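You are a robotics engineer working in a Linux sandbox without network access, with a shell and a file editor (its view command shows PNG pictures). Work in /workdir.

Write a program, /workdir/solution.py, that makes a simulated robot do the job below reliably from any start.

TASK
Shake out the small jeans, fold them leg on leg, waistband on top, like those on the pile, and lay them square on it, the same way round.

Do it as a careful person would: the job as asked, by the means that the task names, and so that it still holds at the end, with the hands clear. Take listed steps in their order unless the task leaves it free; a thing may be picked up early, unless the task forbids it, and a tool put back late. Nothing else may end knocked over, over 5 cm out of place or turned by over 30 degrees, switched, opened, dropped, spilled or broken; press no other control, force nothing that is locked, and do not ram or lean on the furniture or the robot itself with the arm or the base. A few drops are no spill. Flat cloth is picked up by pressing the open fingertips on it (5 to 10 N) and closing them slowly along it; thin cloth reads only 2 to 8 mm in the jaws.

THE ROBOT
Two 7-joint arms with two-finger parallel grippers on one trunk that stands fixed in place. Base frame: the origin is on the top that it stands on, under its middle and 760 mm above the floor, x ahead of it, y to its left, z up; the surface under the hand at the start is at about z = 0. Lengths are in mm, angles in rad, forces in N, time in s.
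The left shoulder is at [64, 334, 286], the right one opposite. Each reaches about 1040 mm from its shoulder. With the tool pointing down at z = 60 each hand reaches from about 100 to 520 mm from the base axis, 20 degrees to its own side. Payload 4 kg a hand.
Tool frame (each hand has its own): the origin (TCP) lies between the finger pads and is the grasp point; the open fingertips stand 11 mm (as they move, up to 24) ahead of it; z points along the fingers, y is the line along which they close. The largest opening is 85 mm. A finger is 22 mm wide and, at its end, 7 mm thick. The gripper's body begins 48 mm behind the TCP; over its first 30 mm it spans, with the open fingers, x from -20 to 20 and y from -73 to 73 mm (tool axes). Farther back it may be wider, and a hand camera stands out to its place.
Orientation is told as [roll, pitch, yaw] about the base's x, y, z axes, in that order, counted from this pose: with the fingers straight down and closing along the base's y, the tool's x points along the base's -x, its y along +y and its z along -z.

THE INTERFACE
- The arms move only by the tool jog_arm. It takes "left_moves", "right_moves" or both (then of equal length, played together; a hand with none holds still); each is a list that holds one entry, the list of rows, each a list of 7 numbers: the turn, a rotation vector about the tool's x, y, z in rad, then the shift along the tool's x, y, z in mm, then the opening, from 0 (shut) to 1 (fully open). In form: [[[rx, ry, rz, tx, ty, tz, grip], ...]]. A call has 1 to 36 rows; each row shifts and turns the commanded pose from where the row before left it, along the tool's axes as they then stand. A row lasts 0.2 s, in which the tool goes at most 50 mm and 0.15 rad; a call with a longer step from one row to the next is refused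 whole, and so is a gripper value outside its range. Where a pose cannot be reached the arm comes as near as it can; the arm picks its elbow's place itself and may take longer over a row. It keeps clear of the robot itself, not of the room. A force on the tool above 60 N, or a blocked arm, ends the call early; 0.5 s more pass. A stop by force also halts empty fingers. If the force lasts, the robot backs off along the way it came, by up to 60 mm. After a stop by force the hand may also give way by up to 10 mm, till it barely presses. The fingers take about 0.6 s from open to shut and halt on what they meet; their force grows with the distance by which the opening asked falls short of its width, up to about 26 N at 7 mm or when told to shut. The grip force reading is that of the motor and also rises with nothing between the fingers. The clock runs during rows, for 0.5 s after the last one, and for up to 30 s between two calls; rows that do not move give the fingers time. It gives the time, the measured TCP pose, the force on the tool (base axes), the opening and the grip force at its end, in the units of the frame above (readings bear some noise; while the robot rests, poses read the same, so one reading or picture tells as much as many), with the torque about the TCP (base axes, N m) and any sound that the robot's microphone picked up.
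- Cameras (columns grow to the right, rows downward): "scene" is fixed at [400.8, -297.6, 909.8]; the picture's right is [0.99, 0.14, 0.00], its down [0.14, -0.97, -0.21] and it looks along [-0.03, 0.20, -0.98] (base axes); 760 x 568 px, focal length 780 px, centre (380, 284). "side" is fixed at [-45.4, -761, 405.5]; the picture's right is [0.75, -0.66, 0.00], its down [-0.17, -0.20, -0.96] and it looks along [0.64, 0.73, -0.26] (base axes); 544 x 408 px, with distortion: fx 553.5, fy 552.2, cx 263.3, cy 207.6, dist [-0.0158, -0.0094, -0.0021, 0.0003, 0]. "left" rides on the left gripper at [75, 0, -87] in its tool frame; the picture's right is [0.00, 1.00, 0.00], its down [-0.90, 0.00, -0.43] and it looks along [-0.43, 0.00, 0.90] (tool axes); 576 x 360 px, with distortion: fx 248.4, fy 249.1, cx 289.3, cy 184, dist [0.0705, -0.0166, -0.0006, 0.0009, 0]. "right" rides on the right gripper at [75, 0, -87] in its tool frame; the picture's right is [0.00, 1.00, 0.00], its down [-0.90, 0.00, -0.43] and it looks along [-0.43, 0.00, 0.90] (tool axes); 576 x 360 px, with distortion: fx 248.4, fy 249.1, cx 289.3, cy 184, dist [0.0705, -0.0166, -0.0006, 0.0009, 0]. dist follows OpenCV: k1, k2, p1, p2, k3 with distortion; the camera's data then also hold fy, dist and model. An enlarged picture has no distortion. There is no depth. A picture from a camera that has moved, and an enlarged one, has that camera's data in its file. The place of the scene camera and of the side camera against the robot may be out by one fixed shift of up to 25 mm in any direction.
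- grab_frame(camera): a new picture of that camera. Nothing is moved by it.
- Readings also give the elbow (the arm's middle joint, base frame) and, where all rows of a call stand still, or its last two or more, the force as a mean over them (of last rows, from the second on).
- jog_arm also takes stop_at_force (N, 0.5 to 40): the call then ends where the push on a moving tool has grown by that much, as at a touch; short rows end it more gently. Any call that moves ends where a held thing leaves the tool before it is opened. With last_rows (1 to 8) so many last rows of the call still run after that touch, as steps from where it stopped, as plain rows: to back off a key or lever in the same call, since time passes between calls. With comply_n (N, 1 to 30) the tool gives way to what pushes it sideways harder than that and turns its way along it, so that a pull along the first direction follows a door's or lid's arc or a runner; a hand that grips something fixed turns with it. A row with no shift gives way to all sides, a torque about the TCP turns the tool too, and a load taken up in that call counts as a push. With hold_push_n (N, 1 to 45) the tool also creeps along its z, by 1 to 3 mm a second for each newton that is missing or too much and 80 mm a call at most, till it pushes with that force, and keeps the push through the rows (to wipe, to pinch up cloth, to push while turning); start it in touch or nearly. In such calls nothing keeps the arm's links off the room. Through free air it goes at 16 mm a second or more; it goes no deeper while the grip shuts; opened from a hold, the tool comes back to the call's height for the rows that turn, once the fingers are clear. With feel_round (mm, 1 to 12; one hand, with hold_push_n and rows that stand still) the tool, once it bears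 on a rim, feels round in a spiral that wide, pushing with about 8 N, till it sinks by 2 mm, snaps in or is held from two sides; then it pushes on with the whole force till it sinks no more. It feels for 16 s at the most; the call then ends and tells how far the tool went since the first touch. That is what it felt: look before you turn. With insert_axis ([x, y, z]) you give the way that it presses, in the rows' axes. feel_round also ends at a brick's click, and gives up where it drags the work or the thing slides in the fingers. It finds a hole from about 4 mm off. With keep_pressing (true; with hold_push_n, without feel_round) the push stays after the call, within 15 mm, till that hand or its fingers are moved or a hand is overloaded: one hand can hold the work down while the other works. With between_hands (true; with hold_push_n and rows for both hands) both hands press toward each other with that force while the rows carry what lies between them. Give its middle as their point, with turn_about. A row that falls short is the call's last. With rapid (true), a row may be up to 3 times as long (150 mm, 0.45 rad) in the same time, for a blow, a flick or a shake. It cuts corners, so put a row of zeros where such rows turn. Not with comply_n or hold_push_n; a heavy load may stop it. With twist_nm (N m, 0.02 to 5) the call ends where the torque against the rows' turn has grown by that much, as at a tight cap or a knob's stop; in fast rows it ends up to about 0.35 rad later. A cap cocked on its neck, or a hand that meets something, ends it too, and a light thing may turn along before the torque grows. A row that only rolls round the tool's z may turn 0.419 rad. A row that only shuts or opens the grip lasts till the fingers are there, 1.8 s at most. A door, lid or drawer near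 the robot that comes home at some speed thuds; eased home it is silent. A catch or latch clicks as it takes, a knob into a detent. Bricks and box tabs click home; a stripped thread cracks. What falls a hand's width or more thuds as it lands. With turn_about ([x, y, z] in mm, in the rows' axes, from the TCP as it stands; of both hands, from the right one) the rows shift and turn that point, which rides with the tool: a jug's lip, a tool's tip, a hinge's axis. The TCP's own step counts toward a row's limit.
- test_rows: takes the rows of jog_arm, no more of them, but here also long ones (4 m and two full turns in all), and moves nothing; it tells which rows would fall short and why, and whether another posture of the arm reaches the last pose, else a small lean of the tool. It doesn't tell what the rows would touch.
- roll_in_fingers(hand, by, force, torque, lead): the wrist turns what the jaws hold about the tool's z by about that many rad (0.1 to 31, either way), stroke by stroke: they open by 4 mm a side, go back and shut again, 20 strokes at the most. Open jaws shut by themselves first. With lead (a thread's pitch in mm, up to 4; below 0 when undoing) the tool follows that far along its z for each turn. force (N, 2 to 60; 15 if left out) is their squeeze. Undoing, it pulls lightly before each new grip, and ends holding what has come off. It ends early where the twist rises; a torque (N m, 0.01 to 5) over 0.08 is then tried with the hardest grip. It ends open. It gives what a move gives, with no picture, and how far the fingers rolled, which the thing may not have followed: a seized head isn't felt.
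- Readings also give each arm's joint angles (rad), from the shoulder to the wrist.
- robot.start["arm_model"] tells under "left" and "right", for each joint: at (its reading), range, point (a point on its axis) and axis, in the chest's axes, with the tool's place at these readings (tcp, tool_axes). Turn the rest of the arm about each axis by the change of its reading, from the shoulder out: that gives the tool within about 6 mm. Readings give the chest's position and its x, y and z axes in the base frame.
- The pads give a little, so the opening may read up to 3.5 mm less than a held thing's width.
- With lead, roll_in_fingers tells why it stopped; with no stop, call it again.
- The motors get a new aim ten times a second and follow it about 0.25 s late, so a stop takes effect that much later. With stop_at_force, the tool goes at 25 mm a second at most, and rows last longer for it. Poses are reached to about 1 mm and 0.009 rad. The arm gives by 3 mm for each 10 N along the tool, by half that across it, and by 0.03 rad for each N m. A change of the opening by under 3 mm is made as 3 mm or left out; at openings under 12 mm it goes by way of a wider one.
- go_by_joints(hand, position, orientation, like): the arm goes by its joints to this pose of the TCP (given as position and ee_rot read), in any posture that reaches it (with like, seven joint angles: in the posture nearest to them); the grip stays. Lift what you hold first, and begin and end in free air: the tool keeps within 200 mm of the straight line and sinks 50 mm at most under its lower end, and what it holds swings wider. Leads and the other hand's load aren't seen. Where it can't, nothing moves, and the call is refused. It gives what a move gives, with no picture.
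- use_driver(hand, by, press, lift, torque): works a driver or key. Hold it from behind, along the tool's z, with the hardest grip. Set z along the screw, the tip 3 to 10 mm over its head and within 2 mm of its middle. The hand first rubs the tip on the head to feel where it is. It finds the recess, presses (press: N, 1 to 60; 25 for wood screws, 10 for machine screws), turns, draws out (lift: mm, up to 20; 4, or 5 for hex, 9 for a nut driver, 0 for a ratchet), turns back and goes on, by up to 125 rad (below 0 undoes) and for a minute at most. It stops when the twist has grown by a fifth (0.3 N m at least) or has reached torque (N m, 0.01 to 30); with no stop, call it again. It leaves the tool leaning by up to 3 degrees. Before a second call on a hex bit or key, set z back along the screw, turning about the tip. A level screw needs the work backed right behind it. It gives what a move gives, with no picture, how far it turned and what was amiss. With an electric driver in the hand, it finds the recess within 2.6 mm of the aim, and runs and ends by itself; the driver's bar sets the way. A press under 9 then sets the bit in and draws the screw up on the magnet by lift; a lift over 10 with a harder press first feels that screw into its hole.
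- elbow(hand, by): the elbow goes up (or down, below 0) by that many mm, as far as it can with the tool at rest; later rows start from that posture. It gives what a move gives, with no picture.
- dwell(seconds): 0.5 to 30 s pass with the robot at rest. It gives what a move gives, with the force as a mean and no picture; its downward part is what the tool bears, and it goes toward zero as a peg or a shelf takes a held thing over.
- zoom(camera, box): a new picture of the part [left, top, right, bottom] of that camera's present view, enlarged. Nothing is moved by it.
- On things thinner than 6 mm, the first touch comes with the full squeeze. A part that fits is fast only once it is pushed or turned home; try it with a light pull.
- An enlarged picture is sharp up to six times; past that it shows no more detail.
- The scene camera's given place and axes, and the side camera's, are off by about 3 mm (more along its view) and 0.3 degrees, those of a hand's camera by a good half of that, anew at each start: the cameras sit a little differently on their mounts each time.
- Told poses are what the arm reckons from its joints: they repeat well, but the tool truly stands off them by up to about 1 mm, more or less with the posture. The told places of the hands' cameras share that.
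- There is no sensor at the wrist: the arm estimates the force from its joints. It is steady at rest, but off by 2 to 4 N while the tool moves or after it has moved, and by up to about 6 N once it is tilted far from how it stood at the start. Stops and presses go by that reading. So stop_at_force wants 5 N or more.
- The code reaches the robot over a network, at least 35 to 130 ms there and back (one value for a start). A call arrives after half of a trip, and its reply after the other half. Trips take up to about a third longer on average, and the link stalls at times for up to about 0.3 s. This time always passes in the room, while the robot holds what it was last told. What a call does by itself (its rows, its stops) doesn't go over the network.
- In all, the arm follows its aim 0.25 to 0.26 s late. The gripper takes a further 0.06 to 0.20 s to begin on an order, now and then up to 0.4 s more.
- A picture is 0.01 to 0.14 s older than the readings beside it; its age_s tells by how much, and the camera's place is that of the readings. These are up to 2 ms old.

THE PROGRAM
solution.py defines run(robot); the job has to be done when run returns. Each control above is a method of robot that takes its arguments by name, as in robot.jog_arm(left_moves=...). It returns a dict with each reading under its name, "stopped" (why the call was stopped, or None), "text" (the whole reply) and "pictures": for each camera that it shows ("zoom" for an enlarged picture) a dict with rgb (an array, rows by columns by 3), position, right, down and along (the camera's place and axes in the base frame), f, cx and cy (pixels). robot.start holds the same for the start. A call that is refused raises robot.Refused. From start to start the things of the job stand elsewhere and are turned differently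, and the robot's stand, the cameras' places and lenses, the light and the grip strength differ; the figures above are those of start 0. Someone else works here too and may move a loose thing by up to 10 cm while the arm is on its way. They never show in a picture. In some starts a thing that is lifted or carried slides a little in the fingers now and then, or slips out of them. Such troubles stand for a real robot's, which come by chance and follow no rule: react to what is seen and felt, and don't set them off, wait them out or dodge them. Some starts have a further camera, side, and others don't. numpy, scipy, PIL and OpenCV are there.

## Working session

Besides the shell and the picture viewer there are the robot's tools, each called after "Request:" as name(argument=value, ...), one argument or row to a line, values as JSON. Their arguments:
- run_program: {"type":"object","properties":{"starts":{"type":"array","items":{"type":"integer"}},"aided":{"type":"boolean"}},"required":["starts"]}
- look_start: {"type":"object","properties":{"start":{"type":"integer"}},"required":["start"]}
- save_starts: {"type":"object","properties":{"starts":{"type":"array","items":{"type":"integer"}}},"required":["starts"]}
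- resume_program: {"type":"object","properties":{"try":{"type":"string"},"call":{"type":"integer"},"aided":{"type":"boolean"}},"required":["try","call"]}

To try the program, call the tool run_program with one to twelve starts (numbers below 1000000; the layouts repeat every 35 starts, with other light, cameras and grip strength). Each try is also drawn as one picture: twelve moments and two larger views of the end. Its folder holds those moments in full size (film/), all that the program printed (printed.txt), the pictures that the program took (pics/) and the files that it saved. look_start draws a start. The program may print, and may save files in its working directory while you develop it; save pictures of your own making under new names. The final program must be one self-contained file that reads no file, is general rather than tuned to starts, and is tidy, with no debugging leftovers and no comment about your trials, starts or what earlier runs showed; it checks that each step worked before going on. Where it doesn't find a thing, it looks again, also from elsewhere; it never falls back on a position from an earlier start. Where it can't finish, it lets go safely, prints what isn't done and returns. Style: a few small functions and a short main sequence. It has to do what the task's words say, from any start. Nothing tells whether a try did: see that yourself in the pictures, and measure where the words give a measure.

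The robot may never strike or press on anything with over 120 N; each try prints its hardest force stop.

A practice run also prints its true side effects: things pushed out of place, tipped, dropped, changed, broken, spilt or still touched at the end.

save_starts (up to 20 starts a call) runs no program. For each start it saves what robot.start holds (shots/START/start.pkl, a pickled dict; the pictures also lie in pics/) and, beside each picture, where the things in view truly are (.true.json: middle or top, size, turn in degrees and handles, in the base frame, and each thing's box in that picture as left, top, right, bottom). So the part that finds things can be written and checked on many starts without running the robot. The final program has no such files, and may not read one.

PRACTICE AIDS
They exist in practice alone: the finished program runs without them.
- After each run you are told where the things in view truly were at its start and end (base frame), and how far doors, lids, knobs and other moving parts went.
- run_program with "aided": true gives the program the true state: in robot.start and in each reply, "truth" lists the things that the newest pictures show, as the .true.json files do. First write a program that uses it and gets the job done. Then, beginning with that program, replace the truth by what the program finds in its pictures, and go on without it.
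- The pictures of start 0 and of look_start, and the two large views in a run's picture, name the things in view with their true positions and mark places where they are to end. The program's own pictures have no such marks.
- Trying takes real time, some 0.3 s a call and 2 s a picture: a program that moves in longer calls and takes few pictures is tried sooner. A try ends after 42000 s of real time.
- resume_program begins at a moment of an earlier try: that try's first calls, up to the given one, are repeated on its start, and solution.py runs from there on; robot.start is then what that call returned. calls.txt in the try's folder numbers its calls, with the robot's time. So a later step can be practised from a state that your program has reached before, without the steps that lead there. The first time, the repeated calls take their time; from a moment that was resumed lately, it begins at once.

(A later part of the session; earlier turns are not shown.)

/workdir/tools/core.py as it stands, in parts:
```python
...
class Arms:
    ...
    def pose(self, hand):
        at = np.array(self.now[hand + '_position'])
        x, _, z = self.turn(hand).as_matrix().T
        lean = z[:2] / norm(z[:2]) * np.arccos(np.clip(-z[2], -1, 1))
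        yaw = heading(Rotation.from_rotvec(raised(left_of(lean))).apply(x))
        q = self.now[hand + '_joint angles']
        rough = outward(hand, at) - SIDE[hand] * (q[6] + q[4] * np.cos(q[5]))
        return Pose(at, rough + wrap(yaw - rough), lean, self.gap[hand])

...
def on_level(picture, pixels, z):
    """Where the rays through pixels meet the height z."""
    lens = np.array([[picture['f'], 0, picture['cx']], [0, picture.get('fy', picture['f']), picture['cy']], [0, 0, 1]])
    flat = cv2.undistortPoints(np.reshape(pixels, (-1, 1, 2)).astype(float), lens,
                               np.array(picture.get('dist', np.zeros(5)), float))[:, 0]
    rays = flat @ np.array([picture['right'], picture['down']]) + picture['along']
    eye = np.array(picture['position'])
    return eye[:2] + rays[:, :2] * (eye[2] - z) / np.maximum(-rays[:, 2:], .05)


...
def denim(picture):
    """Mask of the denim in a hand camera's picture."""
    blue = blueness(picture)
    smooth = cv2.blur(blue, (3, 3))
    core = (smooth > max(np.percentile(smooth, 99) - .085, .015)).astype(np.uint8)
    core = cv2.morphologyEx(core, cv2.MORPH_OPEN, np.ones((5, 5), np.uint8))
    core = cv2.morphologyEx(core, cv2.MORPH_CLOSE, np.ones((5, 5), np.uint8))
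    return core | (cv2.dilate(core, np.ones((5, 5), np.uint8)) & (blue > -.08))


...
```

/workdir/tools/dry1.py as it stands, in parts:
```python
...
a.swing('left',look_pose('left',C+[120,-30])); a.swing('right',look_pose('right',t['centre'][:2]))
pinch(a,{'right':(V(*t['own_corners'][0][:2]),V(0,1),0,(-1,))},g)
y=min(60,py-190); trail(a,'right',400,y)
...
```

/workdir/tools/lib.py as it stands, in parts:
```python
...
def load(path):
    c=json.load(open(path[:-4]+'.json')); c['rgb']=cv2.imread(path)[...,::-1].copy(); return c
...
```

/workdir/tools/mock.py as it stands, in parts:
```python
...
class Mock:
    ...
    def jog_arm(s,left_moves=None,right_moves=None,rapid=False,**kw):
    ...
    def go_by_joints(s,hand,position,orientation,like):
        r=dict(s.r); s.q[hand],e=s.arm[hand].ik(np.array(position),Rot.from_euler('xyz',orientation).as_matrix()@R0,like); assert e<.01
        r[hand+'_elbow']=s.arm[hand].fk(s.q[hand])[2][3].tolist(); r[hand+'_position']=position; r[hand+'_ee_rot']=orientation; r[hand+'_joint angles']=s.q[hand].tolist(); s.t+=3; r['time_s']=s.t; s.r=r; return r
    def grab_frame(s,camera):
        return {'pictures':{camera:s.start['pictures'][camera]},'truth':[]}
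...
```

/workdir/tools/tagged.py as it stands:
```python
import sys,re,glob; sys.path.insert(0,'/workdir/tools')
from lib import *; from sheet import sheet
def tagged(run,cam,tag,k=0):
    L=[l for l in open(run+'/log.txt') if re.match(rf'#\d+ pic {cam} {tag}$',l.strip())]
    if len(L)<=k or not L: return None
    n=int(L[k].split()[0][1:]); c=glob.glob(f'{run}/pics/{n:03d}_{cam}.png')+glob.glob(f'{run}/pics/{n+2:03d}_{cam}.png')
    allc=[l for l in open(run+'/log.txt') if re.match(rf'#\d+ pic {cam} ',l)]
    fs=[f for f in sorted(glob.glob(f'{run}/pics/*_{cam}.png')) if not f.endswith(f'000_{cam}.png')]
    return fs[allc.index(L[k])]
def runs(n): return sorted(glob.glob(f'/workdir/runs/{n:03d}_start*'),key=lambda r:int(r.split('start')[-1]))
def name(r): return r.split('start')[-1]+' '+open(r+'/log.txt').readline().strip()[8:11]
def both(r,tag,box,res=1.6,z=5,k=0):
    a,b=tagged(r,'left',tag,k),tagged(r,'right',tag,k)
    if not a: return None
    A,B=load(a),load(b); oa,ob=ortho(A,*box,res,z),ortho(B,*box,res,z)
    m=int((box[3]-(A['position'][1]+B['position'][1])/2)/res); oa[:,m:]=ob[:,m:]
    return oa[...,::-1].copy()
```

View /workdir/viz/a.png

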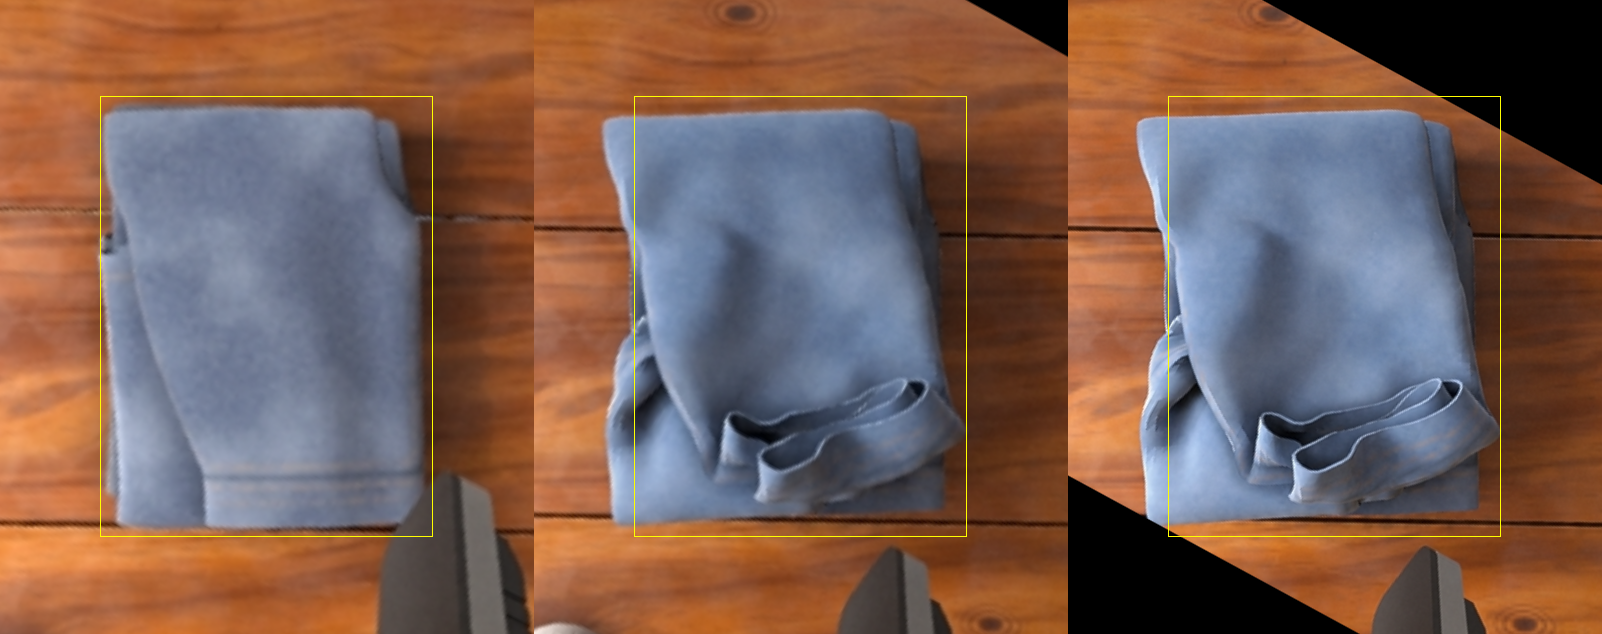

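```bash
cd /workdir; mkdir -p src; cp tools/core.py tools/core9.py
cat > src/a_arms.py <<'E'
"""Shakes out a pair of jeans, folds them leg on leg and stacks them on the pile."""
import re
from collections import namedtuple

import cv2
import numpy as np
from scipy.optimize import minimize
from scipy.spatial.transform import Rotation

HANDS = ('left', 'right')
SIDE = {'left': 1, 'right': -1}
SHOULDER = {h: np.array([60., 330 * SIDE[h], 286]) for h in HANDS}
UPPER_ARM, FOREARM, TOOL = 421., 314., 330.
POSTS = np.array([[0, 0, 45, 2000], [60, 330, 52, 330], [60, -330, 52, 330]])  # x, y, radius, height
RADII = np.array([25, 38, 38, 48, 30, 50, 48, 45, 45, 50, 50])  # balls along an arm, from the fingers on
DOWN = np.diag([-1., 1, -1])
UP = np.array([0, 0, 1.])
X, Y = np.eye(2)
UPRIGHT = np.zeros(2)
FULL = 85.
LEANS = np.array([(x, y) for x in np.arange(-10, 11) for y in np.arange(-10, 11) if np.hypot(x, y) < 10.5]) * .2

# A pose of a hand. at: the point between the fingertips; yaw: heading of its camera side; lean: level
# vector toward which the fingers are tipped, by its length in rad; gap: opening. None is "as before".
Pose = namedtuple('Pose', 'at yaw lean gap', defaults=(None,) * 4)


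class Trouble(Exception):
    """A step did not work."""


def check(condition, trouble):
    if not condition:
        raise Trouble(trouble)


# ---------------------------------------------------------------- geometry

def unit(angle):
    return np.stack([np.cos(angle), np.sin(angle)], -1)


def heading(v):
    return np.arctan2(v[..., 1], v[..., 0])


def wrap(angle):
    return (angle + np.pi) % (2 * np.pi) - np.pi


def norm(v):
    return np.linalg.norm(v, axis=-1, keepdims=True) + 1e-9


def distance(a, b):
    return np.linalg.norm(a - b, axis=-1)


def toward(a, b):
    return (b - a) / norm(b - a)


def dot(a, b):
    return (a * b).sum(-1, keepdims=True)


def left_of(v):
    return np.stack([-v[..., 1], v[..., 0]], -1)


def raised(xy, z=0.):
    xy = np.asarray(xy, float)
    return np.concatenate([xy, np.broadcast_to(z, xy[..., :1].shape)], -1)


def tool_axes(yaw, lean):
    """The tool's x and z axes."""
    tilt = norm(lean)
    way, ahead = raised(lean / tilt), raised(unit(yaw))
    x = ahead + dot(ahead, way) * ((np.cos(tilt) - 1) * way + np.sin(tilt) * UP)
    return x, np.sin(tilt) * way - np.cos(tilt) * UP


def rotation(yaw, lean):
    x, z = tool_axes(yaw, lean)
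    return Rotation.from_matrix(np.stack([x, np.cross(z, x), z], -1))


def outward(hand, at):
    return heading(at[..., :2] - SHOULDER[hand][:2])


# ---------------------------------------------------------------- arm model

def tip_reach(gap):
    """How far the fingertips stand ahead of the TCP."""
    return 11 + 57 * (np.sqrt(1 - (gap / 114 - .1045) ** 2) - .7675)


def tcp(pose):
    return pose.at - tip_reach(pose.gap) * tool_axes(pose.yaw, pose.lean)[1]


def posture(hand, at, yaw, lean):
    """Balls that stand for the arm, and the summed squares of how far (mm) it is past its limits."""
    x, z = tool_axes(yaw, lean)
    y = np.cross(z, x)
    wrist = at - TOOL * z
    far = norm(wrist - SHOULDER[hand])
    way = (wrist - SHOULDER[hand]) / far
    side = np.cross(UP, way)
    off_axis = norm(side) * far
    side = side / norm(side)
    along = np.clip((far ** 2 + UPPER_ARM ** 2 - FOREARM ** 2) / (2 * far), -UPPER_ARM, UPPER_ARM)
    elbow = SHOULDER[hand] + along * way + np.sqrt(UPPER_ARM ** 2 - along ** 2) * np.cross(way, side)
    fore = (wrist - elbow) / norm(wrist - elbow)
    hinge = np.cross(fore, z)
    bend = np.arctan2(norm(hinge), dot(fore, z))
    roll = np.arctan2(norm(np.cross(side, hinge)), dot(side, hinge))
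    spin = np.arctan2(norm(np.cross(y, hinge)), -dot(y, hinge))
    balls = np.stack([at - 30 * z, at - 85 * z + 35 * y, at - 85 * z - 35 * y, at - 170 * z, at - 108 * z + 75 * x,
                      at - 230 * z + 20 * x, wrist, wrist - 105 * fore, wrist - 210 * fore, elbow,
                      (elbow + SHOULDER[hand]) / 2], -2)
    aside = distance(balls[..., :8, None, :2], POSTS[:, :2])
    above = np.maximum(balls[..., :8, None, 2] - POSTS[:, 3], 0)
    into_posts = RADII[:8, None] + POSTS[:, 2] + 28 - np.hypot(aside, above)
    excess = np.concatenate([
        far - 700, 275 - far, 130 - off_axis, -wrist[..., :1], 300 * (bend - 1.85), 300 * (.4 - bend),
        300 * (roll - 2.1), 300 * (spin - 2.5), RADII[1:] + 8 - balls[..., 1:, 2], into_posts.max(-1)], -1)
    return balls, (np.maximum(excess, 0) ** 2).sum(-1)


def crowding(one, other):
    """The same measure for two arms that come too near each other."""
    gaps = distance(one[..., :, None, :], other[..., None, :, :]) - RADII[:, None] - RADII
    return (np.maximum(25 - gaps, 0) ** 2).sum((-1, -2))


def cheapest_chain(costs, first):
    """One of LEANS for each row of costs, so that costs and changes of lean are least in all."""
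    change = 1500 * ((LEANS[:, None] - LEANS) ** 2).sum(-1)
    totals = [1500 * ((LEANS - first) ** 2).sum(-1) + costs[0]]
    for cost in costs[1:]:
        totals.append((totals[-1] + change).min(1) + cost)
    chain = [totals[-1].argmin()]
    for total in totals[-2::-1]:
        chain.append((total + change[chain[-1]]).argmin())
    return LEANS[chain[::-1]]


def settle_leans(at, yaw, wish, first, exact):
    """Leans along both hands' paths: smooth, near those wished, reachable and clear of each other."""
    probes = np.concatenate([np.zeros((1, 4)), 1e-5 * np.eye(4)]).reshape(5, 2, 1, 2)
    weight = np.full(wish.shape, 120.)
    weight[exact, -1] = 2e4

    def strain(lean):
        arms = [posture(h, at[i], yaw[i], lean[..., i, :, :]) for i, h in enumerate(HANDS)]
        return arms[0][1] + arms[1][1] + crowding(arms[0][0], arms[1][0])

    def cost(flat):
        lean = flat.reshape(wish.shape)
        bad = strain(lean + probes)
        steps = np.diff(lean, axis=1, prepend=first[:, None])
        slope = (bad[1:] - bad[0]).reshape(2, 2, -1).transpose(0, 2, 1) / 1e-5
        slope += 2 * weight * (lean - wish) - 2 * 1500 * np.diff(steps, axis=1, append=0)
        return bad[0].sum() + (weight * (lean - wish) ** 2).sum() + 1500 * (steps ** 2).sum(), slope.ravel()

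    def refined(guess):
        fit = minimize(cost, guess.ravel(), jac=True, method='L-BFGS-B', options={'maxiter': 70, 'ftol': 1e-5})
        lean = fit.x.reshape(wish.shape)
        lean[exact, -1] = wish[exact, -1]
        return lean, np.sqrt(strain(lean).max())

    best = refined(wish + (first - wish[:, 0])[:, None] * np.linspace(1, 0, wish.shape[1] + 1)[1:, None])
    if best[1] < 12:
        return best
    guess = best[0].copy()
    for i in (0, 1, 0):
        other = posture(HANDS[1 - i], at[1 - i], yaw[1 - i], guess[1 - i])[0]
        balls, bad = posture(HANDS[i], at[i][:, None], yaw[i][:, None] + 0 * LEANS[:, 0], LEANS)
        off = (weight[i][:, None] * (LEANS - wish[i][:, None]) ** 2).sum(-1)
        guess[i] = cheapest_chain(bad + crowding(balls, other[:, None]) + off, first[i])
    return min(best, refined(guess), key=lambda found: found[1])


def pinch_poses(spots, wishes):
    """Easiest poses with both fingertips on the table. spots: hand -> (place, line of closing)."""
    tilt, side = (grid.reshape(-1, 1) for grid in np.meshgrid(np.radians(np.arange(-48., 61, 3)), (1, -1)))
    poses, balls, cost = {}, [], 0
    for hand, (xy, across) in spots.items():
        ahead = side * left_of(across)
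        twist, lean = wrap(heading(ahead) - outward(hand, xy)), tilt * ahead
        yaw = outward(hand, xy) + twist
        arm, bad = posture(hand, np.array([[raised(xy, 5)], [raised(xy, 105)]]), yaw, lean)
        cost = np.add.outer(cost, bad.sum(0) + 60 * distance(lean, wishes.get(hand, UPRIGHT)) ** 2 + 20 * twist ** 2)
        poses[hand] = [Pose(xy, *pair) for pair in zip(yaw, lean)]
        balls.append(arm[0])
    if len(spots) == 2:
        cost = cost + 2 * crowding(balls[0][:, None], balls[1])
    return {hand: poses[hand][n] for hand, n in zip(spots, np.unravel_index(cost.argmin(), cost.shape))}


def look_pose(hand, xy, z=380):
    """A pose whose camera looks down on xy."""
    way, far = outward(hand, xy), distance(xy, SHOULDER[hand][:2]) - 70
    cramped = max(285 - far, 0)
    return Pose(raised(SHOULDER[hand][:2] + (far + .6 * cramped) * unit(way), z), way,
                (.44 - cramped / 700) * unit(way), FULL)


# ---------------------------------------------------------------- motion

class Arms:
    """Moves the hands and keeps the latest readings."""

    def __init__(self, robot):
        self.robot, self.now = robot, robot.start
        self.gap = {h: FULL for h in HANDS}

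    def turn(self, hand):
        return Rotation.from_matrix(Rotation.from_euler('xyz', self.now[hand + '_ee_rot']).as_matrix() @ DOWN)

    def pose(self, hand):
        x, _, z = self.turn(hand).as_matrix().T
        at = self.now[hand + '_position'] + tip_reach(self.gap[hand]) * z
        lean = z[:2] / norm(z[:2]) * np.arccos(np.clip(-z[2], -1, 1))
        yaw = heading(Rotation.from_rotvec(raised(left_of(lean))).apply(x))
        return Pose(at, outward(hand, at) + wrap(yaw - outward(hand, at)), lean, self.gap[hand])

    def shifted(self, hand, by):
        return Pose(self.pose(hand).at + by)

    def holds(self, hand):
        return self.gap[hand] == 0 and self.now[hand + '_grip_width'] > 1

    def picture(self, hand):
        return self.robot.grab_frame(camera=hand)['pictures'][hand]

    def rows(self, hand, path):
        at, turn, rows = self.now[hand + '_position'], self.turn(hand), []
        for pose in path:
            then = rotation(pose.yaw, pose.lean)
            rows.append([*(turn.inv() * then).as_rotvec().tolist(), *turn.inv().apply(tcp(pose) - at).tolist(),
                         float(pose.gap / FULL)])
            at, turn = tcp(pose), then
        return [rows]

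    def play(self, paths, **options):
        """Runs paths (hand: list of poses, one a row). Goes on where only a fold has slipped from a grip."""
        holding = [h for h in HANDS if self.holds(h)]
        for _ in range(8):
            self.now = self.robot.jog_arm(**{h + '_moves': self.rows(h, paths[h][:36]) for h in paths}, **options)
            stop = self.now['stopped']
            slip = re.search(r'row (\d+).*left the tool', stop or '')
            done = max(int(slip[1]) - 2, 0) if slip else 36
            self.gap.update({h: paths[h][:max(done, 1)][-1].gap for h in paths})
            check(slip or not stop, stop)
            check(all(self.holds(h) or self.gap[h] for h in holding), 'the jeans slipped from a hand')
            if not slip and 'hold_push_n' not in options:
                short = max(distance(self.pose(h).at, paths[h][:36][-1].at) for h in paths)
                check(short < 35, 'a hand did not get to its place')
            paths = {h: path[done:] for h, path in paths.items()}
            if not any(paths.values()):
                return
        raise Trouble('the jeans keep slipping')

    def rest(self, rows, hands=HANDS, **options):
        self.play({h: [self.pose(h)] * rows for h in hands}, **options)

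    def plan(self, exact, keys):
        """Close-set poses of both hands through their key poses, as rows of seven numbers."""
        lines = [[np.hstack(self.pose(h))] for h in HANDS]
        for n in range(max(map(len, keys.values()))):
            for hand, line in zip(HANDS, lines):
                key = (keys.get(hand, [])[n:] or [Pose()])[0]
                line.append(np.hstack([old if new is None else new for old, new in zip(np.split(line[-1], [3, 4, 6]), key)]))
        lines = np.array(lines)
        steps = np.diff(lines, axis=1)
        counts = np.ceil(np.maximum(norm(steps[..., :3]) / 60, norm(steps[..., 3:6]) / .25).max(0)[:, 0]).astype(int)
        fine = np.concatenate([lines[:, n, None] + steps[:, n, None] * np.arange(1, c + 1)[:, None] / c
                               for n, c in enumerate(counts)], 1)
        exact = np.array([exact or h not in keys for h in HANDS])
        fine[..., 4:6], self.strain = settle_leans(fine[..., :3], fine[..., 3], fine[..., 4:6], lines[:, 0, 4:6], exact)
        check(self.strain < 50, 'there is no clear way for the arms')
        return np.concatenate([lines[:, :1], fine], 1)

    def move(self, speed=220, exact=False, **keys):
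        """Moves the hands through their key poses at up to speed mm/s; exact keeps the last lean as given."""
        fine = self.plan(exact, keys)
        steps = np.diff(fine, axis=1)
        turns = np.array([(r[:-1].inv() * r[1:]).magnitude() for r in (rotation(f[:, 3], f[:, 4:6]) for f in fine)])
        shifts = norm(steps[..., :3])[..., 0] + 24 * turns
        rows = np.max([shifts / (speed / 5), turns / max(.13, speed / 1750), np.abs(steps[..., 6]) / 25], (0, 1))
        clock = np.r_[0, np.cumsum(rows + 1e-6)]
        ticks = np.linspace(0, clock[-1], int(np.ceil(clock[-1])) + 1)[1:]
        paths = {}
        for hand, line in zip(HANDS, fine):
            if hand in keys or np.abs(line - line[0]).max() > .06:
                table = np.stack([np.interp(ticks, clock, column) for column in line.T], 1)
                paths[hand] = [Pose(r[:3], r[3], r[4:6], r[6]) for r in table]
        self.play(paths, rapid=True)

    def swing(self, hand, pose):
        """Goes to a pose by the joints, into the posture that the arm model expects."""
        pose = pose._replace(gap=self.gap[hand])
        way = outward(hand, posture(hand, *pose[:3])[0][6])
        euler = Rotation.from_matrix(rotation(pose.yaw, pose.lean).as_matrix() @ DOWN).as_euler('xyz')
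        like = SIDE[hand] * np.array([-way, 0, 0, 0, 0, 0, way - pose.yaw]) + [0, 0, 0, 1.6, 0, 1.2, 0]
        self.now = self.robot.go_by_joints(hand=hand, position=tcp(pose).tolist(), orientation=euler.tolist(),
                                           like=like.tolist())

    def straighten(self, hands):
        """Brings arms whose elbows have drifted aside back into the expected posture."""
        for hand in hands:
            pose = self.pose(hand)
            way = outward(hand, posture(hand, *pose[:3])[0][6])
            if abs(self.now[hand + '_joint angles'][0] + SIDE[hand] * way) > .5:
                try:
                    self.swing(hand, pose)
                except self.robot.Refused:
                    pass

    def look(self, z=380, **spots):
        """Pictures taken from above the given spots."""
        self.move(480, True, **{h: [look_pose(h, xy, z)] for h, xy in spots.items()})
        self.straighten(spots)
        return [self.picture(h) for h in spots]


E
cat > src/b_vision.py <<'E'
# ---------------------------------------------------------------- vision

CELL, CORNER, SHAPE = 2., np.array([-100., -1100.]), (600, 1000)  # the map of the table
PLACES = np.moveaxis(np.indices(SHAPE), 0, -1) * CELL + CORNER
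FINGERS = np.array([(0, 300), (140, 262), (170, 212), (207, 212), (203, 342), (373, 342), (369, 212),
                    (407, 212), (436, 262), (576, 300), (576, 360), (0, 360)])  # in a hand camera's picture
PILE_TOP = 54.

# along points from the end with the waistband to the other; half holds half the length and half the width.
Pile = namedtuple('Pile', 'centre along half')


def lens(picture):
    matrix = [[picture['f'], 0, picture['cx']], [0, picture.get('fy', picture['f']), picture['cy']], [0, 0, 1]]
    return np.array(matrix, float), np.array(picture.get('dist', np.zeros(5)), float)


def on_level(picture, pixels, z):
    """Where the rays through pixels meet the height z."""
    flat = cv2.undistortPoints(np.reshape(pixels, (-1, 1, 2)).astype(float), *lens(picture))[:, 0]
    rays = flat @ np.array([picture['right'], picture['down']]) + picture['along']
    eye = np.array(picture['position'])
    return eye[:2] + rays[:, :2] * (eye[2] - z) / np.maximum(-rays[:, 2:], .05)


def sample(picture, image, places, z):
    """The values of an image at a grid of places at height z."""
    axes = np.array([picture['right'], picture['down'], picture['along']])
    local = (raised(places.reshape(-1, 2), z) - picture['position']) @ axes.T
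    pixels = cv2.projectPoints(local, np.zeros(3), np.zeros(3), *lens(picture))[0]
    return cv2.remap(image, pixels.reshape(places.shape).astype(np.float32), None, cv2.INTER_LINEAR)


def grid(centre, way, along, across):
    return centre + along[:, None, None] * way + across[:, None] * left_of(way)


def blueness(picture):
    rgb = cv2.GaussianBlur(picture['rgb'].astype(np.float32), (0, 0), .8)
    return (rgb[..., 2] - rgb[..., 0]) / (rgb.sum(-1) + 15)


def denim(picture):
    """Mask of the denim in a hand camera's picture."""
    blue = cv2.fillPoly(blueness(picture), [FINGERS], -1)
    smooth = cv2.blur(blue, (3, 3))
    core = (smooth > max(np.percentile(smooth, 99) - .085, .015)).astype(np.uint8)
    core = cv2.morphologyEx(core, cv2.MORPH_OPEN, np.ones((5, 5), np.uint8))
    core = cv2.morphologyEx(core, cv2.MORPH_CLOSE, np.ones((5, 5), np.uint8))
    return core | (cv2.dilate(core, np.ones((5, 5), np.uint8)) & (blue > -.08))


def paint(chart, outline, value):
    cv2.fillPoly(chart, [np.round((outline - CORNER)[:, ::-1] / CELL).astype(np.int32)], value)


def patches(pictures, z, pile=None, radius=1000):
    """The patches of denim at height z within radius of a camera, but for the pile: arrays of points, largest first."""
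    whole = np.zeros(SHAPE, np.uint8)
    for picture in pictures:
        chart, eye = np.zeros_like(whole), np.array(picture['position'])
        mask = cv2.resize(denim(picture), None, fx=2, fy=2, interpolation=cv2.INTER_NEAREST)
        for outline in cv2.findContours(mask, cv2.RETR_EXTERNAL, cv2.CHAIN_APPROX_NONE)[0]:
            paint(chart, on_level(picture, outline / 2 - .25, z), 1)
        if pile:
            foot = grid(pile.centre, pile.along, *np.outer(pile.half + 17, (-1, 1))).reshape(-1, 2)
            top = eye[:2] + (foot - eye[:2]) * (eye[2] - z) / (eye[2] - PILE_TOP)
            paint(chart, cv2.convexHull(np.r_[foot, top].astype(np.float32))[:, 0], 0)
        whole |= chart & (distance(PLACES, eye[:2]) < radius)
    count, labels, stats, _ = cv2.connectedComponentsWithStats(whole, connectivity=4)
    return sorted((PLACES[labels == n] for n in range(1, count) if stats[n, 4] * CELL ** 2 > 3000), key=len, reverse=True)


def jeans_in(pictures, pile, z=6, radius=1000):
    found = patches(pictures, z, pile, radius)
    check(found, 'the jeans are not in sight')
    return found[0]


def boxed(points):
    """The least rectangle round a patch, as a Pile, and how much of it the patch fills."""
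    centre, size, angle = cv2.minAreaRect(points.astype(np.float32))
    along = unit(np.radians(angle + 90 * (size[1] > size[0])))
    box = Pile(np.array(centre), along * np.sign(along[0] + 1e-9), np.sort(size)[::-1] / 2)
    return box, len(points) * CELL ** 2 / (np.prod(size) + 1)


def pile_in(picture):
    """The patch that looks most like a pile of folded jeans, or None."""
    boxes = [boxed(points) for points in patches([picture], PILE_TOP - 14)]
    boxes = [(box, fill) for box, fill in boxes if fill > .85 and 105 < box.half[0] < 165 and 80 < box.half[1] < 130]
    return max(boxes, key=lambda found: found[1])[0] if boxes else None


def stitching(picture, pile, end):
    """How clearly the seam of a waistband shows across one end (+1 or -1) of the pile."""
    places = grid(pile.centre, end * pile.along, pile.half[0] - np.arange(14., 66), np.arange(-10., 70))
    light = np.log(sample(picture, picture['rgb'][..., 2].astype(np.float32), places, PILE_TOP - 8) + 5).mean(1)
    return (light[:-12] + light[12:] - 2 * light[6:-6]).max()


def loose_end(points):
    """The point of a patch that sticks out most, and the way from there into the patch."""
    coarse = points[::7]
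    rim = cv2.convexHull(points.astype(np.float32))[:, 0].astype(float)
    tip = rim[(distance(rim[:, None], coarse) < 130).sum(1).argmin()]
    return tip, toward(tip, points[distance(points, tip) < 90].mean(0))


def leg_end(points, way):
    """Middle of the end of a band of cloth that runs along way, and its direction there."""
    for _ in range(3):
        depth = (points @ way).max() - points @ way
        check(depth.max() > 60, 'no leg lies in sight')
        near = points[(depth > 35) & (depth < 75)].mean(0)
        behind = points[(depth > 125) & (depth < 165) & (distance(points, near) < 170)]
        if len(behind):
            way = toward(behind.mean(0), near)
    along, across = (points - near) @ way, (points - near) @ left_of(way)
    check((np.abs(across) < 15).any(), 'no leg lies in sight')
    end = along[np.abs(across) < 15].max()
    band = across[(np.abs(along - end + 30) < 8) & (np.abs(across) < 130)]
    return near + end * way + (band.max() + band.min()) / 2 * left_of(way), way


def waist_edge(points, way):
    """The waistband that ends a patch toward way: its outward normal, its near and its far corner."""
    def length(normal):
        along = points @ normal
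        return (along > along.max() - 22).sum() * (1 + normal @ way)

    points = points[points @ way > (points @ way).max() - 160]
    normal = max(unit(heading(way) + np.radians(np.arange(-50, 51, 2))), key=length)
    across = left_of(normal) * np.sign(left_of(normal)[0])
    near, far = [points[np.argmax(points @ (1.3 * normal + side * across))] for side in (-1, 1)]
    return normal, near, far


def spans(points, origin, way, stations):
    """The offsets of a patch's right and left edge from a line, at stations along it."""
    along, across = (points - origin) @ way, (points - origin) @ left_of(way)
    bands = [across[np.abs(along - station) < 5] for station in stations]
    check(all(map(len, bands)), 'the jeans do not lie stretched out')
    return np.array([(band.min(), band.max()) for band in bands])


E
cat > /tmp/a.py <<'E'
import sys; sys.path.insert(0,'/workdir/tools')
from tagged import *
import json
exec(open('/workdir/src/a_arms.py').read()+open('/workdir/src/b_vision.py').read())
def truth(s):
    th=[t for c in('scene','left','right','side') for t in (json.load(open(f))['things'] if (f:=f'/workdir/shots/{s}/pics/000_{c}.true.json') and __import__('os').path.exists(f) else [])]
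    return [t for t in th if 'folded' in t['name'] and t['centre'][2]>25][0]
for r in runs(8)+runs(9):
    s=int(r.split('start')[1]); t=truth(s); A=load(tagged(r,'left','heap')); p=pile_in(A)
    if p is None: print(s,'none',[(np.round(b.half),round(f,2)) for b,f in map(boxed,patches([A],40))]); continue
    B=load(tagged(r,'right','heap')); P=jeans_in([B],p,20); tip,way=loose_end(P)
    T=eval([l for l in open(r+'/log.txt') if l.startswith('    T')][0][6:])
    print(s,np.round(p.centre-t['centre'][:2],1),round(np.degrees(heading(p.along))-t['yaw']+90,1),np.round(p.half*2),[(round(f,2)) for b,f in map(boxed,patches([A],40))],'st',np.round([stitching(A,p,e) for e in(-1,1)],3),'tip',tip-T['own_corners'][0][:2],np.round(way,1),np.round(A['position'][:2]-p.centre))
E
python3 /tmp/a.py
```

```text
  File "/tmp/a.py", line 6
    th=[t for c in('scene','left','right','side') for t in (json.load(open(f))['things'] if (f:=f'/workdir/shots/{s}/pics/000_{c}.true.json') and __import__('os').path.exists(f) else [])]
                                                                                             ^^^^^^^^^^^^^^^^^^^^^^^^^^^^^^^^^^^^^^^^^^^^^^^
SyntaxError: assignment expression cannot be used in a comprehension iterable expression
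```

```bash
cd /workdir; ls; ls src tools runs | head -100; wc -l src/*; cat src/a_arms.py
```

```text
pics
runs
shots
solution.py
src
start0
tools
var
viz
runs:
003_start0
004_start3
005_start3
006_start10
006_start15
006_start16
006_start19
006_start22
006_start24
007_start10
007_start13
007_start15
007_start16
007_start19
007_start24
007_start27
007_start28
007_start3
007_start31
007_start33
007_start34
008_start10
008_start13
008_start15
008_start16
008_start19
008_start24
008_start27
008_start28
008_start3
008_start31
008_start33
008_start34
009_start0
009_start10
009_start13
009_start2
009_start20
009_start21
009_start23
009_start25
009_start3
009_start5
009_start7
009_start8

src:
a_arms.py
b_vision.py

tools:
__pycache__
core.py
core9.py
dev.py
dry1.py
ex.py
kin.py
lib.py
mo.py
mock.py
ov.py
runmock.py
sheet.py
steps.py
steps8.py
tagged.py
  330 src/a_arms.py
  146 src/b_vision.py
  476 total
"""Shakes out a pair of jeans, folds them leg on leg and stacks them on the pile."""
import re
from collections import namedtuple

import cv2
import numpy as np
from scipy.optimize import minimize
from scipy.spatial.transform import Rotation

HANDS = ('left', 'right')
SIDE = {'left': 1, 'right': -1}
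SHOULDER = {h: np.array([60., 330 * SIDE[h], 286]) for h in HANDS}
UPPER_ARM, FOREARM, TOOL = 421., 314., 330.
POSTS = np.array([[0, 0, 45, 2000], [60, 330, 52, 330], [60, -330, 52, 330]])  # x, y, radius, height
RADII = np.array([25, 38, 38, 48, 30, 50, 48, 45, 45, 50, 50])  # balls along an arm, from the fingers on
DOWN = np.diag([-1., 1, -1])
UP = np.array([0, 0, 1.])
X, Y = np.eye(2)
UPRIGHT = np.zeros(2)
FULL = 85.
LEANS = np.array([(x, y) for x in np.arange(-10, 11) for y in np.arange(-10, 11) if np.hypot(x, y) < 10.5]) * .2

# A pose of a hand. at: the point between the fingertips; yaw: heading of its camera side; lean: level
# vector toward which the fingers are tipped, by its length in rad; gap: opening. None is "as before".
Pose = namedtuple('Pose', 'at yaw lean gap', defaults=(None,) * 4)


class Trouble(Exception):
    """A step did not work."""


def check(condition, trouble):
    if not condition:
        raise Trouble(trouble)


# ---------------------------------------------------------------- geometry

def unit(angle):
    return np.stack([np.cos(angle), np.sin(angle)], -1)


def heading(v):
    return np.arctan2(v[..., 1], v[..., 0])


def wrap(angle):
    return (angle + np.pi) % (2 * np.pi) - np.pi


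def norm(v):
    return np.linalg.norm(v, axis=-1, keepdims=True) + 1e-9


def distance(a, b):
    return np.linalg.norm(a - b, axis=-1)


def toward(a, b):
    return (b - a) / norm(b - a)


def dot(a, b):
    return (a * b).sum(-1, keepdims=True)


def left_of(v):
    return np.stack([-v[..., 1], v[..., 0]], -1)


def raised(xy, z=0.):
    xy = np.asarray(xy, float)
    return np.concatenate([xy, np.broadcast_to(z, xy[..., :1].shape)], -1)


def tool_axes(yaw, lean):
    """The tool's x and z axes."""
    tilt = norm(lean)
    way, ahead = raised(lean / tilt), raised(unit(yaw))
    x = ahead + dot(ahead, way) * ((np.cos(tilt) - 1) * way + np.sin(tilt) * UP)
    return x, np.sin(tilt) * way - np.cos(tilt) * UP


def rotation(yaw, lean):
    x, z = tool_axes(yaw, lean)
    return Rotation.from_matrix(np.stack([x, np.cross(z, x), z], -1))


def outward(hand, at):
    return heading(at[..., :2] - SHOULDER[hand][:2])


# ---------------------------------------------------------------- arm model

def tip_reach(gap):
    """How far the fingertips stand ahead of the TCP."""
    return 11 + 57 * (np.sqrt(1 - (gap / 114 - .1045) ** 2) - .7675)


def tcp(pose):
    return pose.at - tip_reach(pose.gap) * tool_axes(pose.yaw, pose.lean)[1]


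def posture(hand, at, yaw, lean):
    """Balls that stand for the arm, and the summed squares of how far (mm) it is past its limits."""
    x, z = tool_axes(yaw, lean)
    y = np.cross(z, x)
    wrist = at - TOOL * z
    far = norm(wrist - SHOULDER[hand])
    way = (wrist - SHOULDER[hand]) / far
    side = np.cross(UP, way)
    off_axis = norm(side) * far
    side = side / norm(side)
    along = np.clip((far ** 2 + UPPER_ARM ** 2 - FOREARM ** 2) / (2 * far), -UPPER_ARM, UPPER_ARM)
    elbow = SHOULDER[hand] + along * way + np.sqrt(UPPER_ARM ** 2 - along ** 2) * np.cross(way, side)
    fore = (wrist - elbow) / norm(wrist - elbow)
    hinge = np.cross(fore, z)
    bend = np.arctan2(norm(hinge), dot(fore, z))
    roll = np.arctan2(norm(np.cross(side, hinge)), dot(side, hinge))
    spin = np.arctan2(norm(np.cross(y, hinge)), -dot(y, hinge))
    balls = np.stack([at - 30 * z, at - 85 * z + 35 * y, at - 85 * z - 35 * y, at - 170 * z, at - 108 * z + 75 * x,
                      at - 230 * z + 20 * x, wrist, wrist - 105 * fore, wrist - 210 * fore, elbow,
                      (elbow + SHOULDER[hand]) / 2], -2)
    aside = distance(balls[..., :8, None, :2], POSTS[:, :2])
    above = np.maximum(balls[..., :8, None, 2] - POSTS[:, 3], 0)
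    into_posts = RADII[:8, None] + POSTS[:, 2] + 28 - np.hypot(aside, above)
    excess = np.concatenate([
        far - 700, 275 - far, 130 - off_axis, -wrist[..., :1], 300 * (bend - 1.85), 300 * (.4 - bend),
        300 * (roll - 2.1), 300 * (spin - 2.5), RADII[1:] + 8 - balls[..., 1:, 2], into_posts.max(-1)], -1)
    return balls, (np.maximum(excess, 0) ** 2).sum(-1)


def crowding(one, other):
    """The same measure for two arms that come too near each other."""
    gaps = distance(one[..., :, None, :], other[..., None, :, :]) - RADII[:, None] - RADII
    return (np.maximum(25 - gaps, 0) ** 2).sum((-1, -2))


def cheapest_chain(costs, first):
    """One of LEANS for each row of costs, so that costs and changes of lean are least in all."""
    change = 1500 * ((LEANS[:, None] - LEANS) ** 2).sum(-1)
    totals = [1500 * ((LEANS - first) ** 2).sum(-1) + costs[0]]
    for cost in costs[1:]:
        totals.append((totals[-1] + change).min(1) + cost)
    chain = [totals[-1].argmin()]
    for total in totals[-2::-1]:
        chain.append((total + change[chain[-1]]).argmin())
    return LEANS[chain[::-1]]


def settle_leans(at, yaw, wish, first, exact):
    """Leans along both hands' paths: smooth, near those wished, reachable and clear of each other."""
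    probes = np.concatenate([np.zeros((1, 4)), 1e-5 * np.eye(4)]).reshape(5, 2, 1, 2)
    weight = np.full(wish.shape, 120.)
    weight[exact, -1] = 2e4

    def strain(lean):
        arms = [posture(h, at[i], yaw[i], lean[..., i, :, :]) for i, h in enumerate(HANDS)]
        return arms[0][1] + arms[1][1] + crowding(arms[0][0], arms[1][0])

    def cost(flat):
        lean = flat.reshape(wish.shape)
        bad = strain(lean + probes)
        steps = np.diff(lean, axis=1, prepend=first[:, None])
        slope = (bad[1:] - bad[0]).reshape(2, 2, -1).transpose(0, 2, 1) / 1e-5
        slope += 2 * weight * (lean - wish) - 2 * 1500 * np.diff(steps, axis=1, append=0)
        return bad[0].sum() + (weight * (lean - wish) ** 2).sum() + 1500 * (steps ** 2).sum(), slope.ravel()

    def refined(guess):
        fit = minimize(cost, guess.ravel(), jac=True, method='L-BFGS-B', options={'maxiter': 70, 'ftol': 1e-5})
        lean = fit.x.reshape(wish.shape)
        lean[exact, -1] = wish[exact, -1]
        return lean, np.sqrt(strain(lean).max())

    best = refined(wish + (first - wish[:, 0])[:, None] * np.linspace(1, 0, wish.shape[1] + 1)[1:, None])
    if best[1] < 12:
        return best
    guess = best[0].copy()
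    for i in (0, 1, 0):
        other = posture(HANDS[1 - i], at[1 - i], yaw[1 - i], guess[1 - i])[0]
        balls, bad = posture(HANDS[i], at[i][:, None], yaw[i][:, None] + 0 * LEANS[:, 0], LEANS)
        off = (weight[i][:, None] * (LEANS - wish[i][:, None]) ** 2).sum(-1)
        guess[i] = cheapest_chain(bad + crowding(balls, other[:, None]) + off, first[i])
    return min(best, refined(guess), key=lambda found: found[1])


def pinch_poses(spots, wishes):
    """Easiest poses with both fingertips on the table. spots: hand -> (place, line of closing)."""
    tilt, side = (grid.reshape(-1, 1) for grid in np.meshgrid(np.radians(np.arange(-48., 61, 3)), (1, -1)))
    poses, balls, cost = {}, [], 0
    for hand, (xy, across) in spots.items():
        ahead = side * left_of(across)
        twist, lean = wrap(heading(ahead) - outward(hand, xy)), tilt * ahead
        yaw = outward(hand, xy) + twist
        arm, bad = posture(hand, np.array([[raised(xy, 5)], [raised(xy, 105)]]), yaw, lean)
        cost = np.add.outer(cost, bad.sum(0) + 60 * distance(lean, wishes.get(hand, UPRIGHT)) ** 2 + 20 * twist ** 2)
        poses[hand] = [Pose(xy, *pair) for pair in zip(yaw, lean)]
        balls.append(arm[0])
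    if len(spots) == 2:
        cost = cost + 2 * crowding(balls[0][:, None], balls[1])
    return {hand: poses[hand][n] for hand, n in zip(spots, np.unravel_index(cost.argmin(), cost.shape))}


def look_pose(hand, xy, z=380):
    """A pose whose camera looks down on xy."""
    way, far = outward(hand, xy), distance(xy, SHOULDER[hand][:2]) - 70
    cramped = max(285 - far, 0)
    return Pose(raised(SHOULDER[hand][:2] + (far + .6 * cramped) * unit(way), z), way,
                (.44 - cramped / 700) * unit(way), FULL)


# ---------------------------------------------------------------- motion

class Arms:
    """Moves the hands and keeps the latest readings."""

    def __init__(self, robot):
        self.robot, self.now = robot, robot.start
        self.gap = {h: FULL for h in HANDS}

    def turn(self, hand):
        return Rotation.from_matrix(Rotation.from_euler('xyz', self.now[hand + '_ee_rot']).as_matrix() @ DOWN)

    def pose(self, hand):
        x, _, z = self.turn(hand).as_matrix().T
        at = self.now[hand + '_position'] + tip_reach(self.gap[hand]) * z
        lean = z[:2] / norm(z[:2]) * np.arccos(np.clip(-z[2], -1, 1))
        yaw = heading(Rotation.from_rotvec(raised(left_of(lean))).apply(x))
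        return Pose(at, outward(hand, at) + wrap(yaw - outward(hand, at)), lean, self.gap[hand])

    def shifted(self, hand, by):
        return Pose(self.pose(hand).at + by)

    def holds(self, hand):
        return self.gap[hand] == 0 and self.now[hand + '_grip_width'] > 1

    def picture(self, hand):
        return self.robot.grab_frame(camera=hand)['pictures'][hand]

    def rows(self, hand, path):
        at, turn, rows = self.now[hand + '_position'], self.turn(hand), []
        for pose in path:
            then = rotation(pose.yaw, pose.lean)
            rows.append([*(turn.inv() * then).as_rotvec().tolist(), *turn.inv().apply(tcp(pose) - at).tolist(),
                         float(pose.gap / FULL)])
            at, turn = tcp(pose), then
        return [rows]

    def play(self, paths, **options):
        """Runs paths (hand: list of poses, one a row). Goes on where only a fold has slipped from a grip."""
        holding = [h for h in HANDS if self.holds(h)]
        for _ in range(8):
            self.now = self.robot.jog_arm(**{h + '_moves': self.rows(h, paths[h][:36]) for h in paths}, **options)
            stop = self.now['stopped']
            slip = re.search(r'row (\d+).*left the tool', stop or '')
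            done = max(int(slip[1]) - 2, 0) if slip else 36
            self.gap.update({h: paths[h][:max(done, 1)][-1].gap for h in paths})
            check(slip or not stop, stop)
            check(all(self.holds(h) or self.gap[h] for h in holding), 'the jeans slipped from a hand')
            if not slip and 'hold_push_n' not in options:
                short = max(distance(self.pose(h).at, paths[h][:36][-1].at) for h in paths)
                check(short < 35, 'a hand did not get to its place')
            paths = {h: path[done:] for h, path in paths.items()}
            if not any(paths.values()):
                return
        raise Trouble('the jeans keep slipping')

    def rest(self, rows, hands=HANDS, **options):
        self.play({h: [self.pose(h)] * rows for h in hands}, **options)

    def plan(self, exact, keys):
        """Close-set poses of both hands through their key poses, as rows of seven numbers."""
        lines = [[np.hstack(self.pose(h))] for h in HANDS]
        for n in range(max(map(len, keys.values()))):
            for hand, line in zip(HANDS, lines):
                key = (keys.get(hand, [])[n:] or [Pose()])[0]
                line.append(np.hstack([old if new is None else new for old, new in zip(np.split(line[-1], [3, 4, 6]), key)]))
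        lines = np.array(lines)
        steps = np.diff(lines, axis=1)
        counts = np.ceil(np.maximum(norm(steps[..., :3]) / 60, norm(steps[..., 3:6]) / .25).max(0)[:, 0]).astype(int)
        fine = np.concatenate([lines[:, n, None] + steps[:, n, None] * np.arange(1, c + 1)[:, None] / c
                               for n, c in enumerate(counts)], 1)
        exact = np.array([exact or h not in keys for h in HANDS])
        fine[..., 4:6], self.strain = settle_leans(fine[..., :3], fine[..., 3], fine[..., 4:6], lines[:, 0, 4:6], exact)
        check(self.strain < 50, 'there is no clear way for the arms')
        return np.concatenate([lines[:, :1], fine], 1)

    def move(self, speed=220, exact=False, **keys):
        """Moves the hands through their key poses at up to speed mm/s; exact keeps the last lean as given."""
        fine = self.plan(exact, keys)
        steps = np.diff(fine, axis=1)
        turns = np.array([(r[:-1].inv() * r[1:]).magnitude() for r in (rotation(f[:, 3], f[:, 4:6]) for f in fine)])
        shifts = norm(steps[..., :3])[..., 0] + 24 * turns
        rows = np.max([shifts / (speed / 5), turns / max(.13, speed / 1750), np.abs(steps[..., 6]) / 25], (0, 1))
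        clock = np.r_[0, np.cumsum(rows + 1e-6)]
        ticks = np.linspace(0, clock[-1], int(np.ceil(clock[-1])) + 1)[1:]
        paths = {}
        for hand, line in zip(HANDS, fine):
            if hand in keys or np.abs(line - line[0]).max() > .06:
                table = np.stack([np.interp(ticks, clock, column) for column in line.T], 1)
                paths[hand] = [Pose(r[:3], r[3], r[4:6], r[6]) for r in table]
        self.play(paths, rapid=True)

    def swing(self, hand, pose):
        """Goes to a pose by the joints, into the posture that the arm model expects."""
        pose = pose._replace(gap=self.gap[hand])
        way = outward(hand, posture(hand, *pose[:3])[0][6])
        euler = Rotation.from_matrix(rotation(pose.yaw, pose.lean).as_matrix() @ DOWN).as_euler('xyz')
        like = SIDE[hand] * np.array([-way, 0, 0, 0, 0, 0, way - pose.yaw]) + [0, 0, 0, 1.6, 0, 1.2, 0]
        self.now = self.robot.go_by_joints(hand=hand, position=tcp(pose).tolist(), orientation=euler.tolist(),
                                           like=like.tolist())

    def straighten(self, hands):
        """Brings arms whose elbows have drifted aside back into the expected posture."""
        for hand in hands:
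            pose = self.pose(hand)
            way = outward(hand, posture(hand, *pose[:3])[0][6])
            if abs(self.now[hand + '_joint angles'][0] + SIDE[hand] * way) > .5:
                try:
                    self.swing(hand, pose)
                except self.robot.Refused:
                    pass

    def look(self, z=380, **spots):
        """Pictures taken from above the given spots."""
        self.move(480, True, **{h: [look_pose(h, xy, z)] for h, xy in spots.items()})
        self.straighten(spots)
        return [self.picture(h) for h in spots]
```

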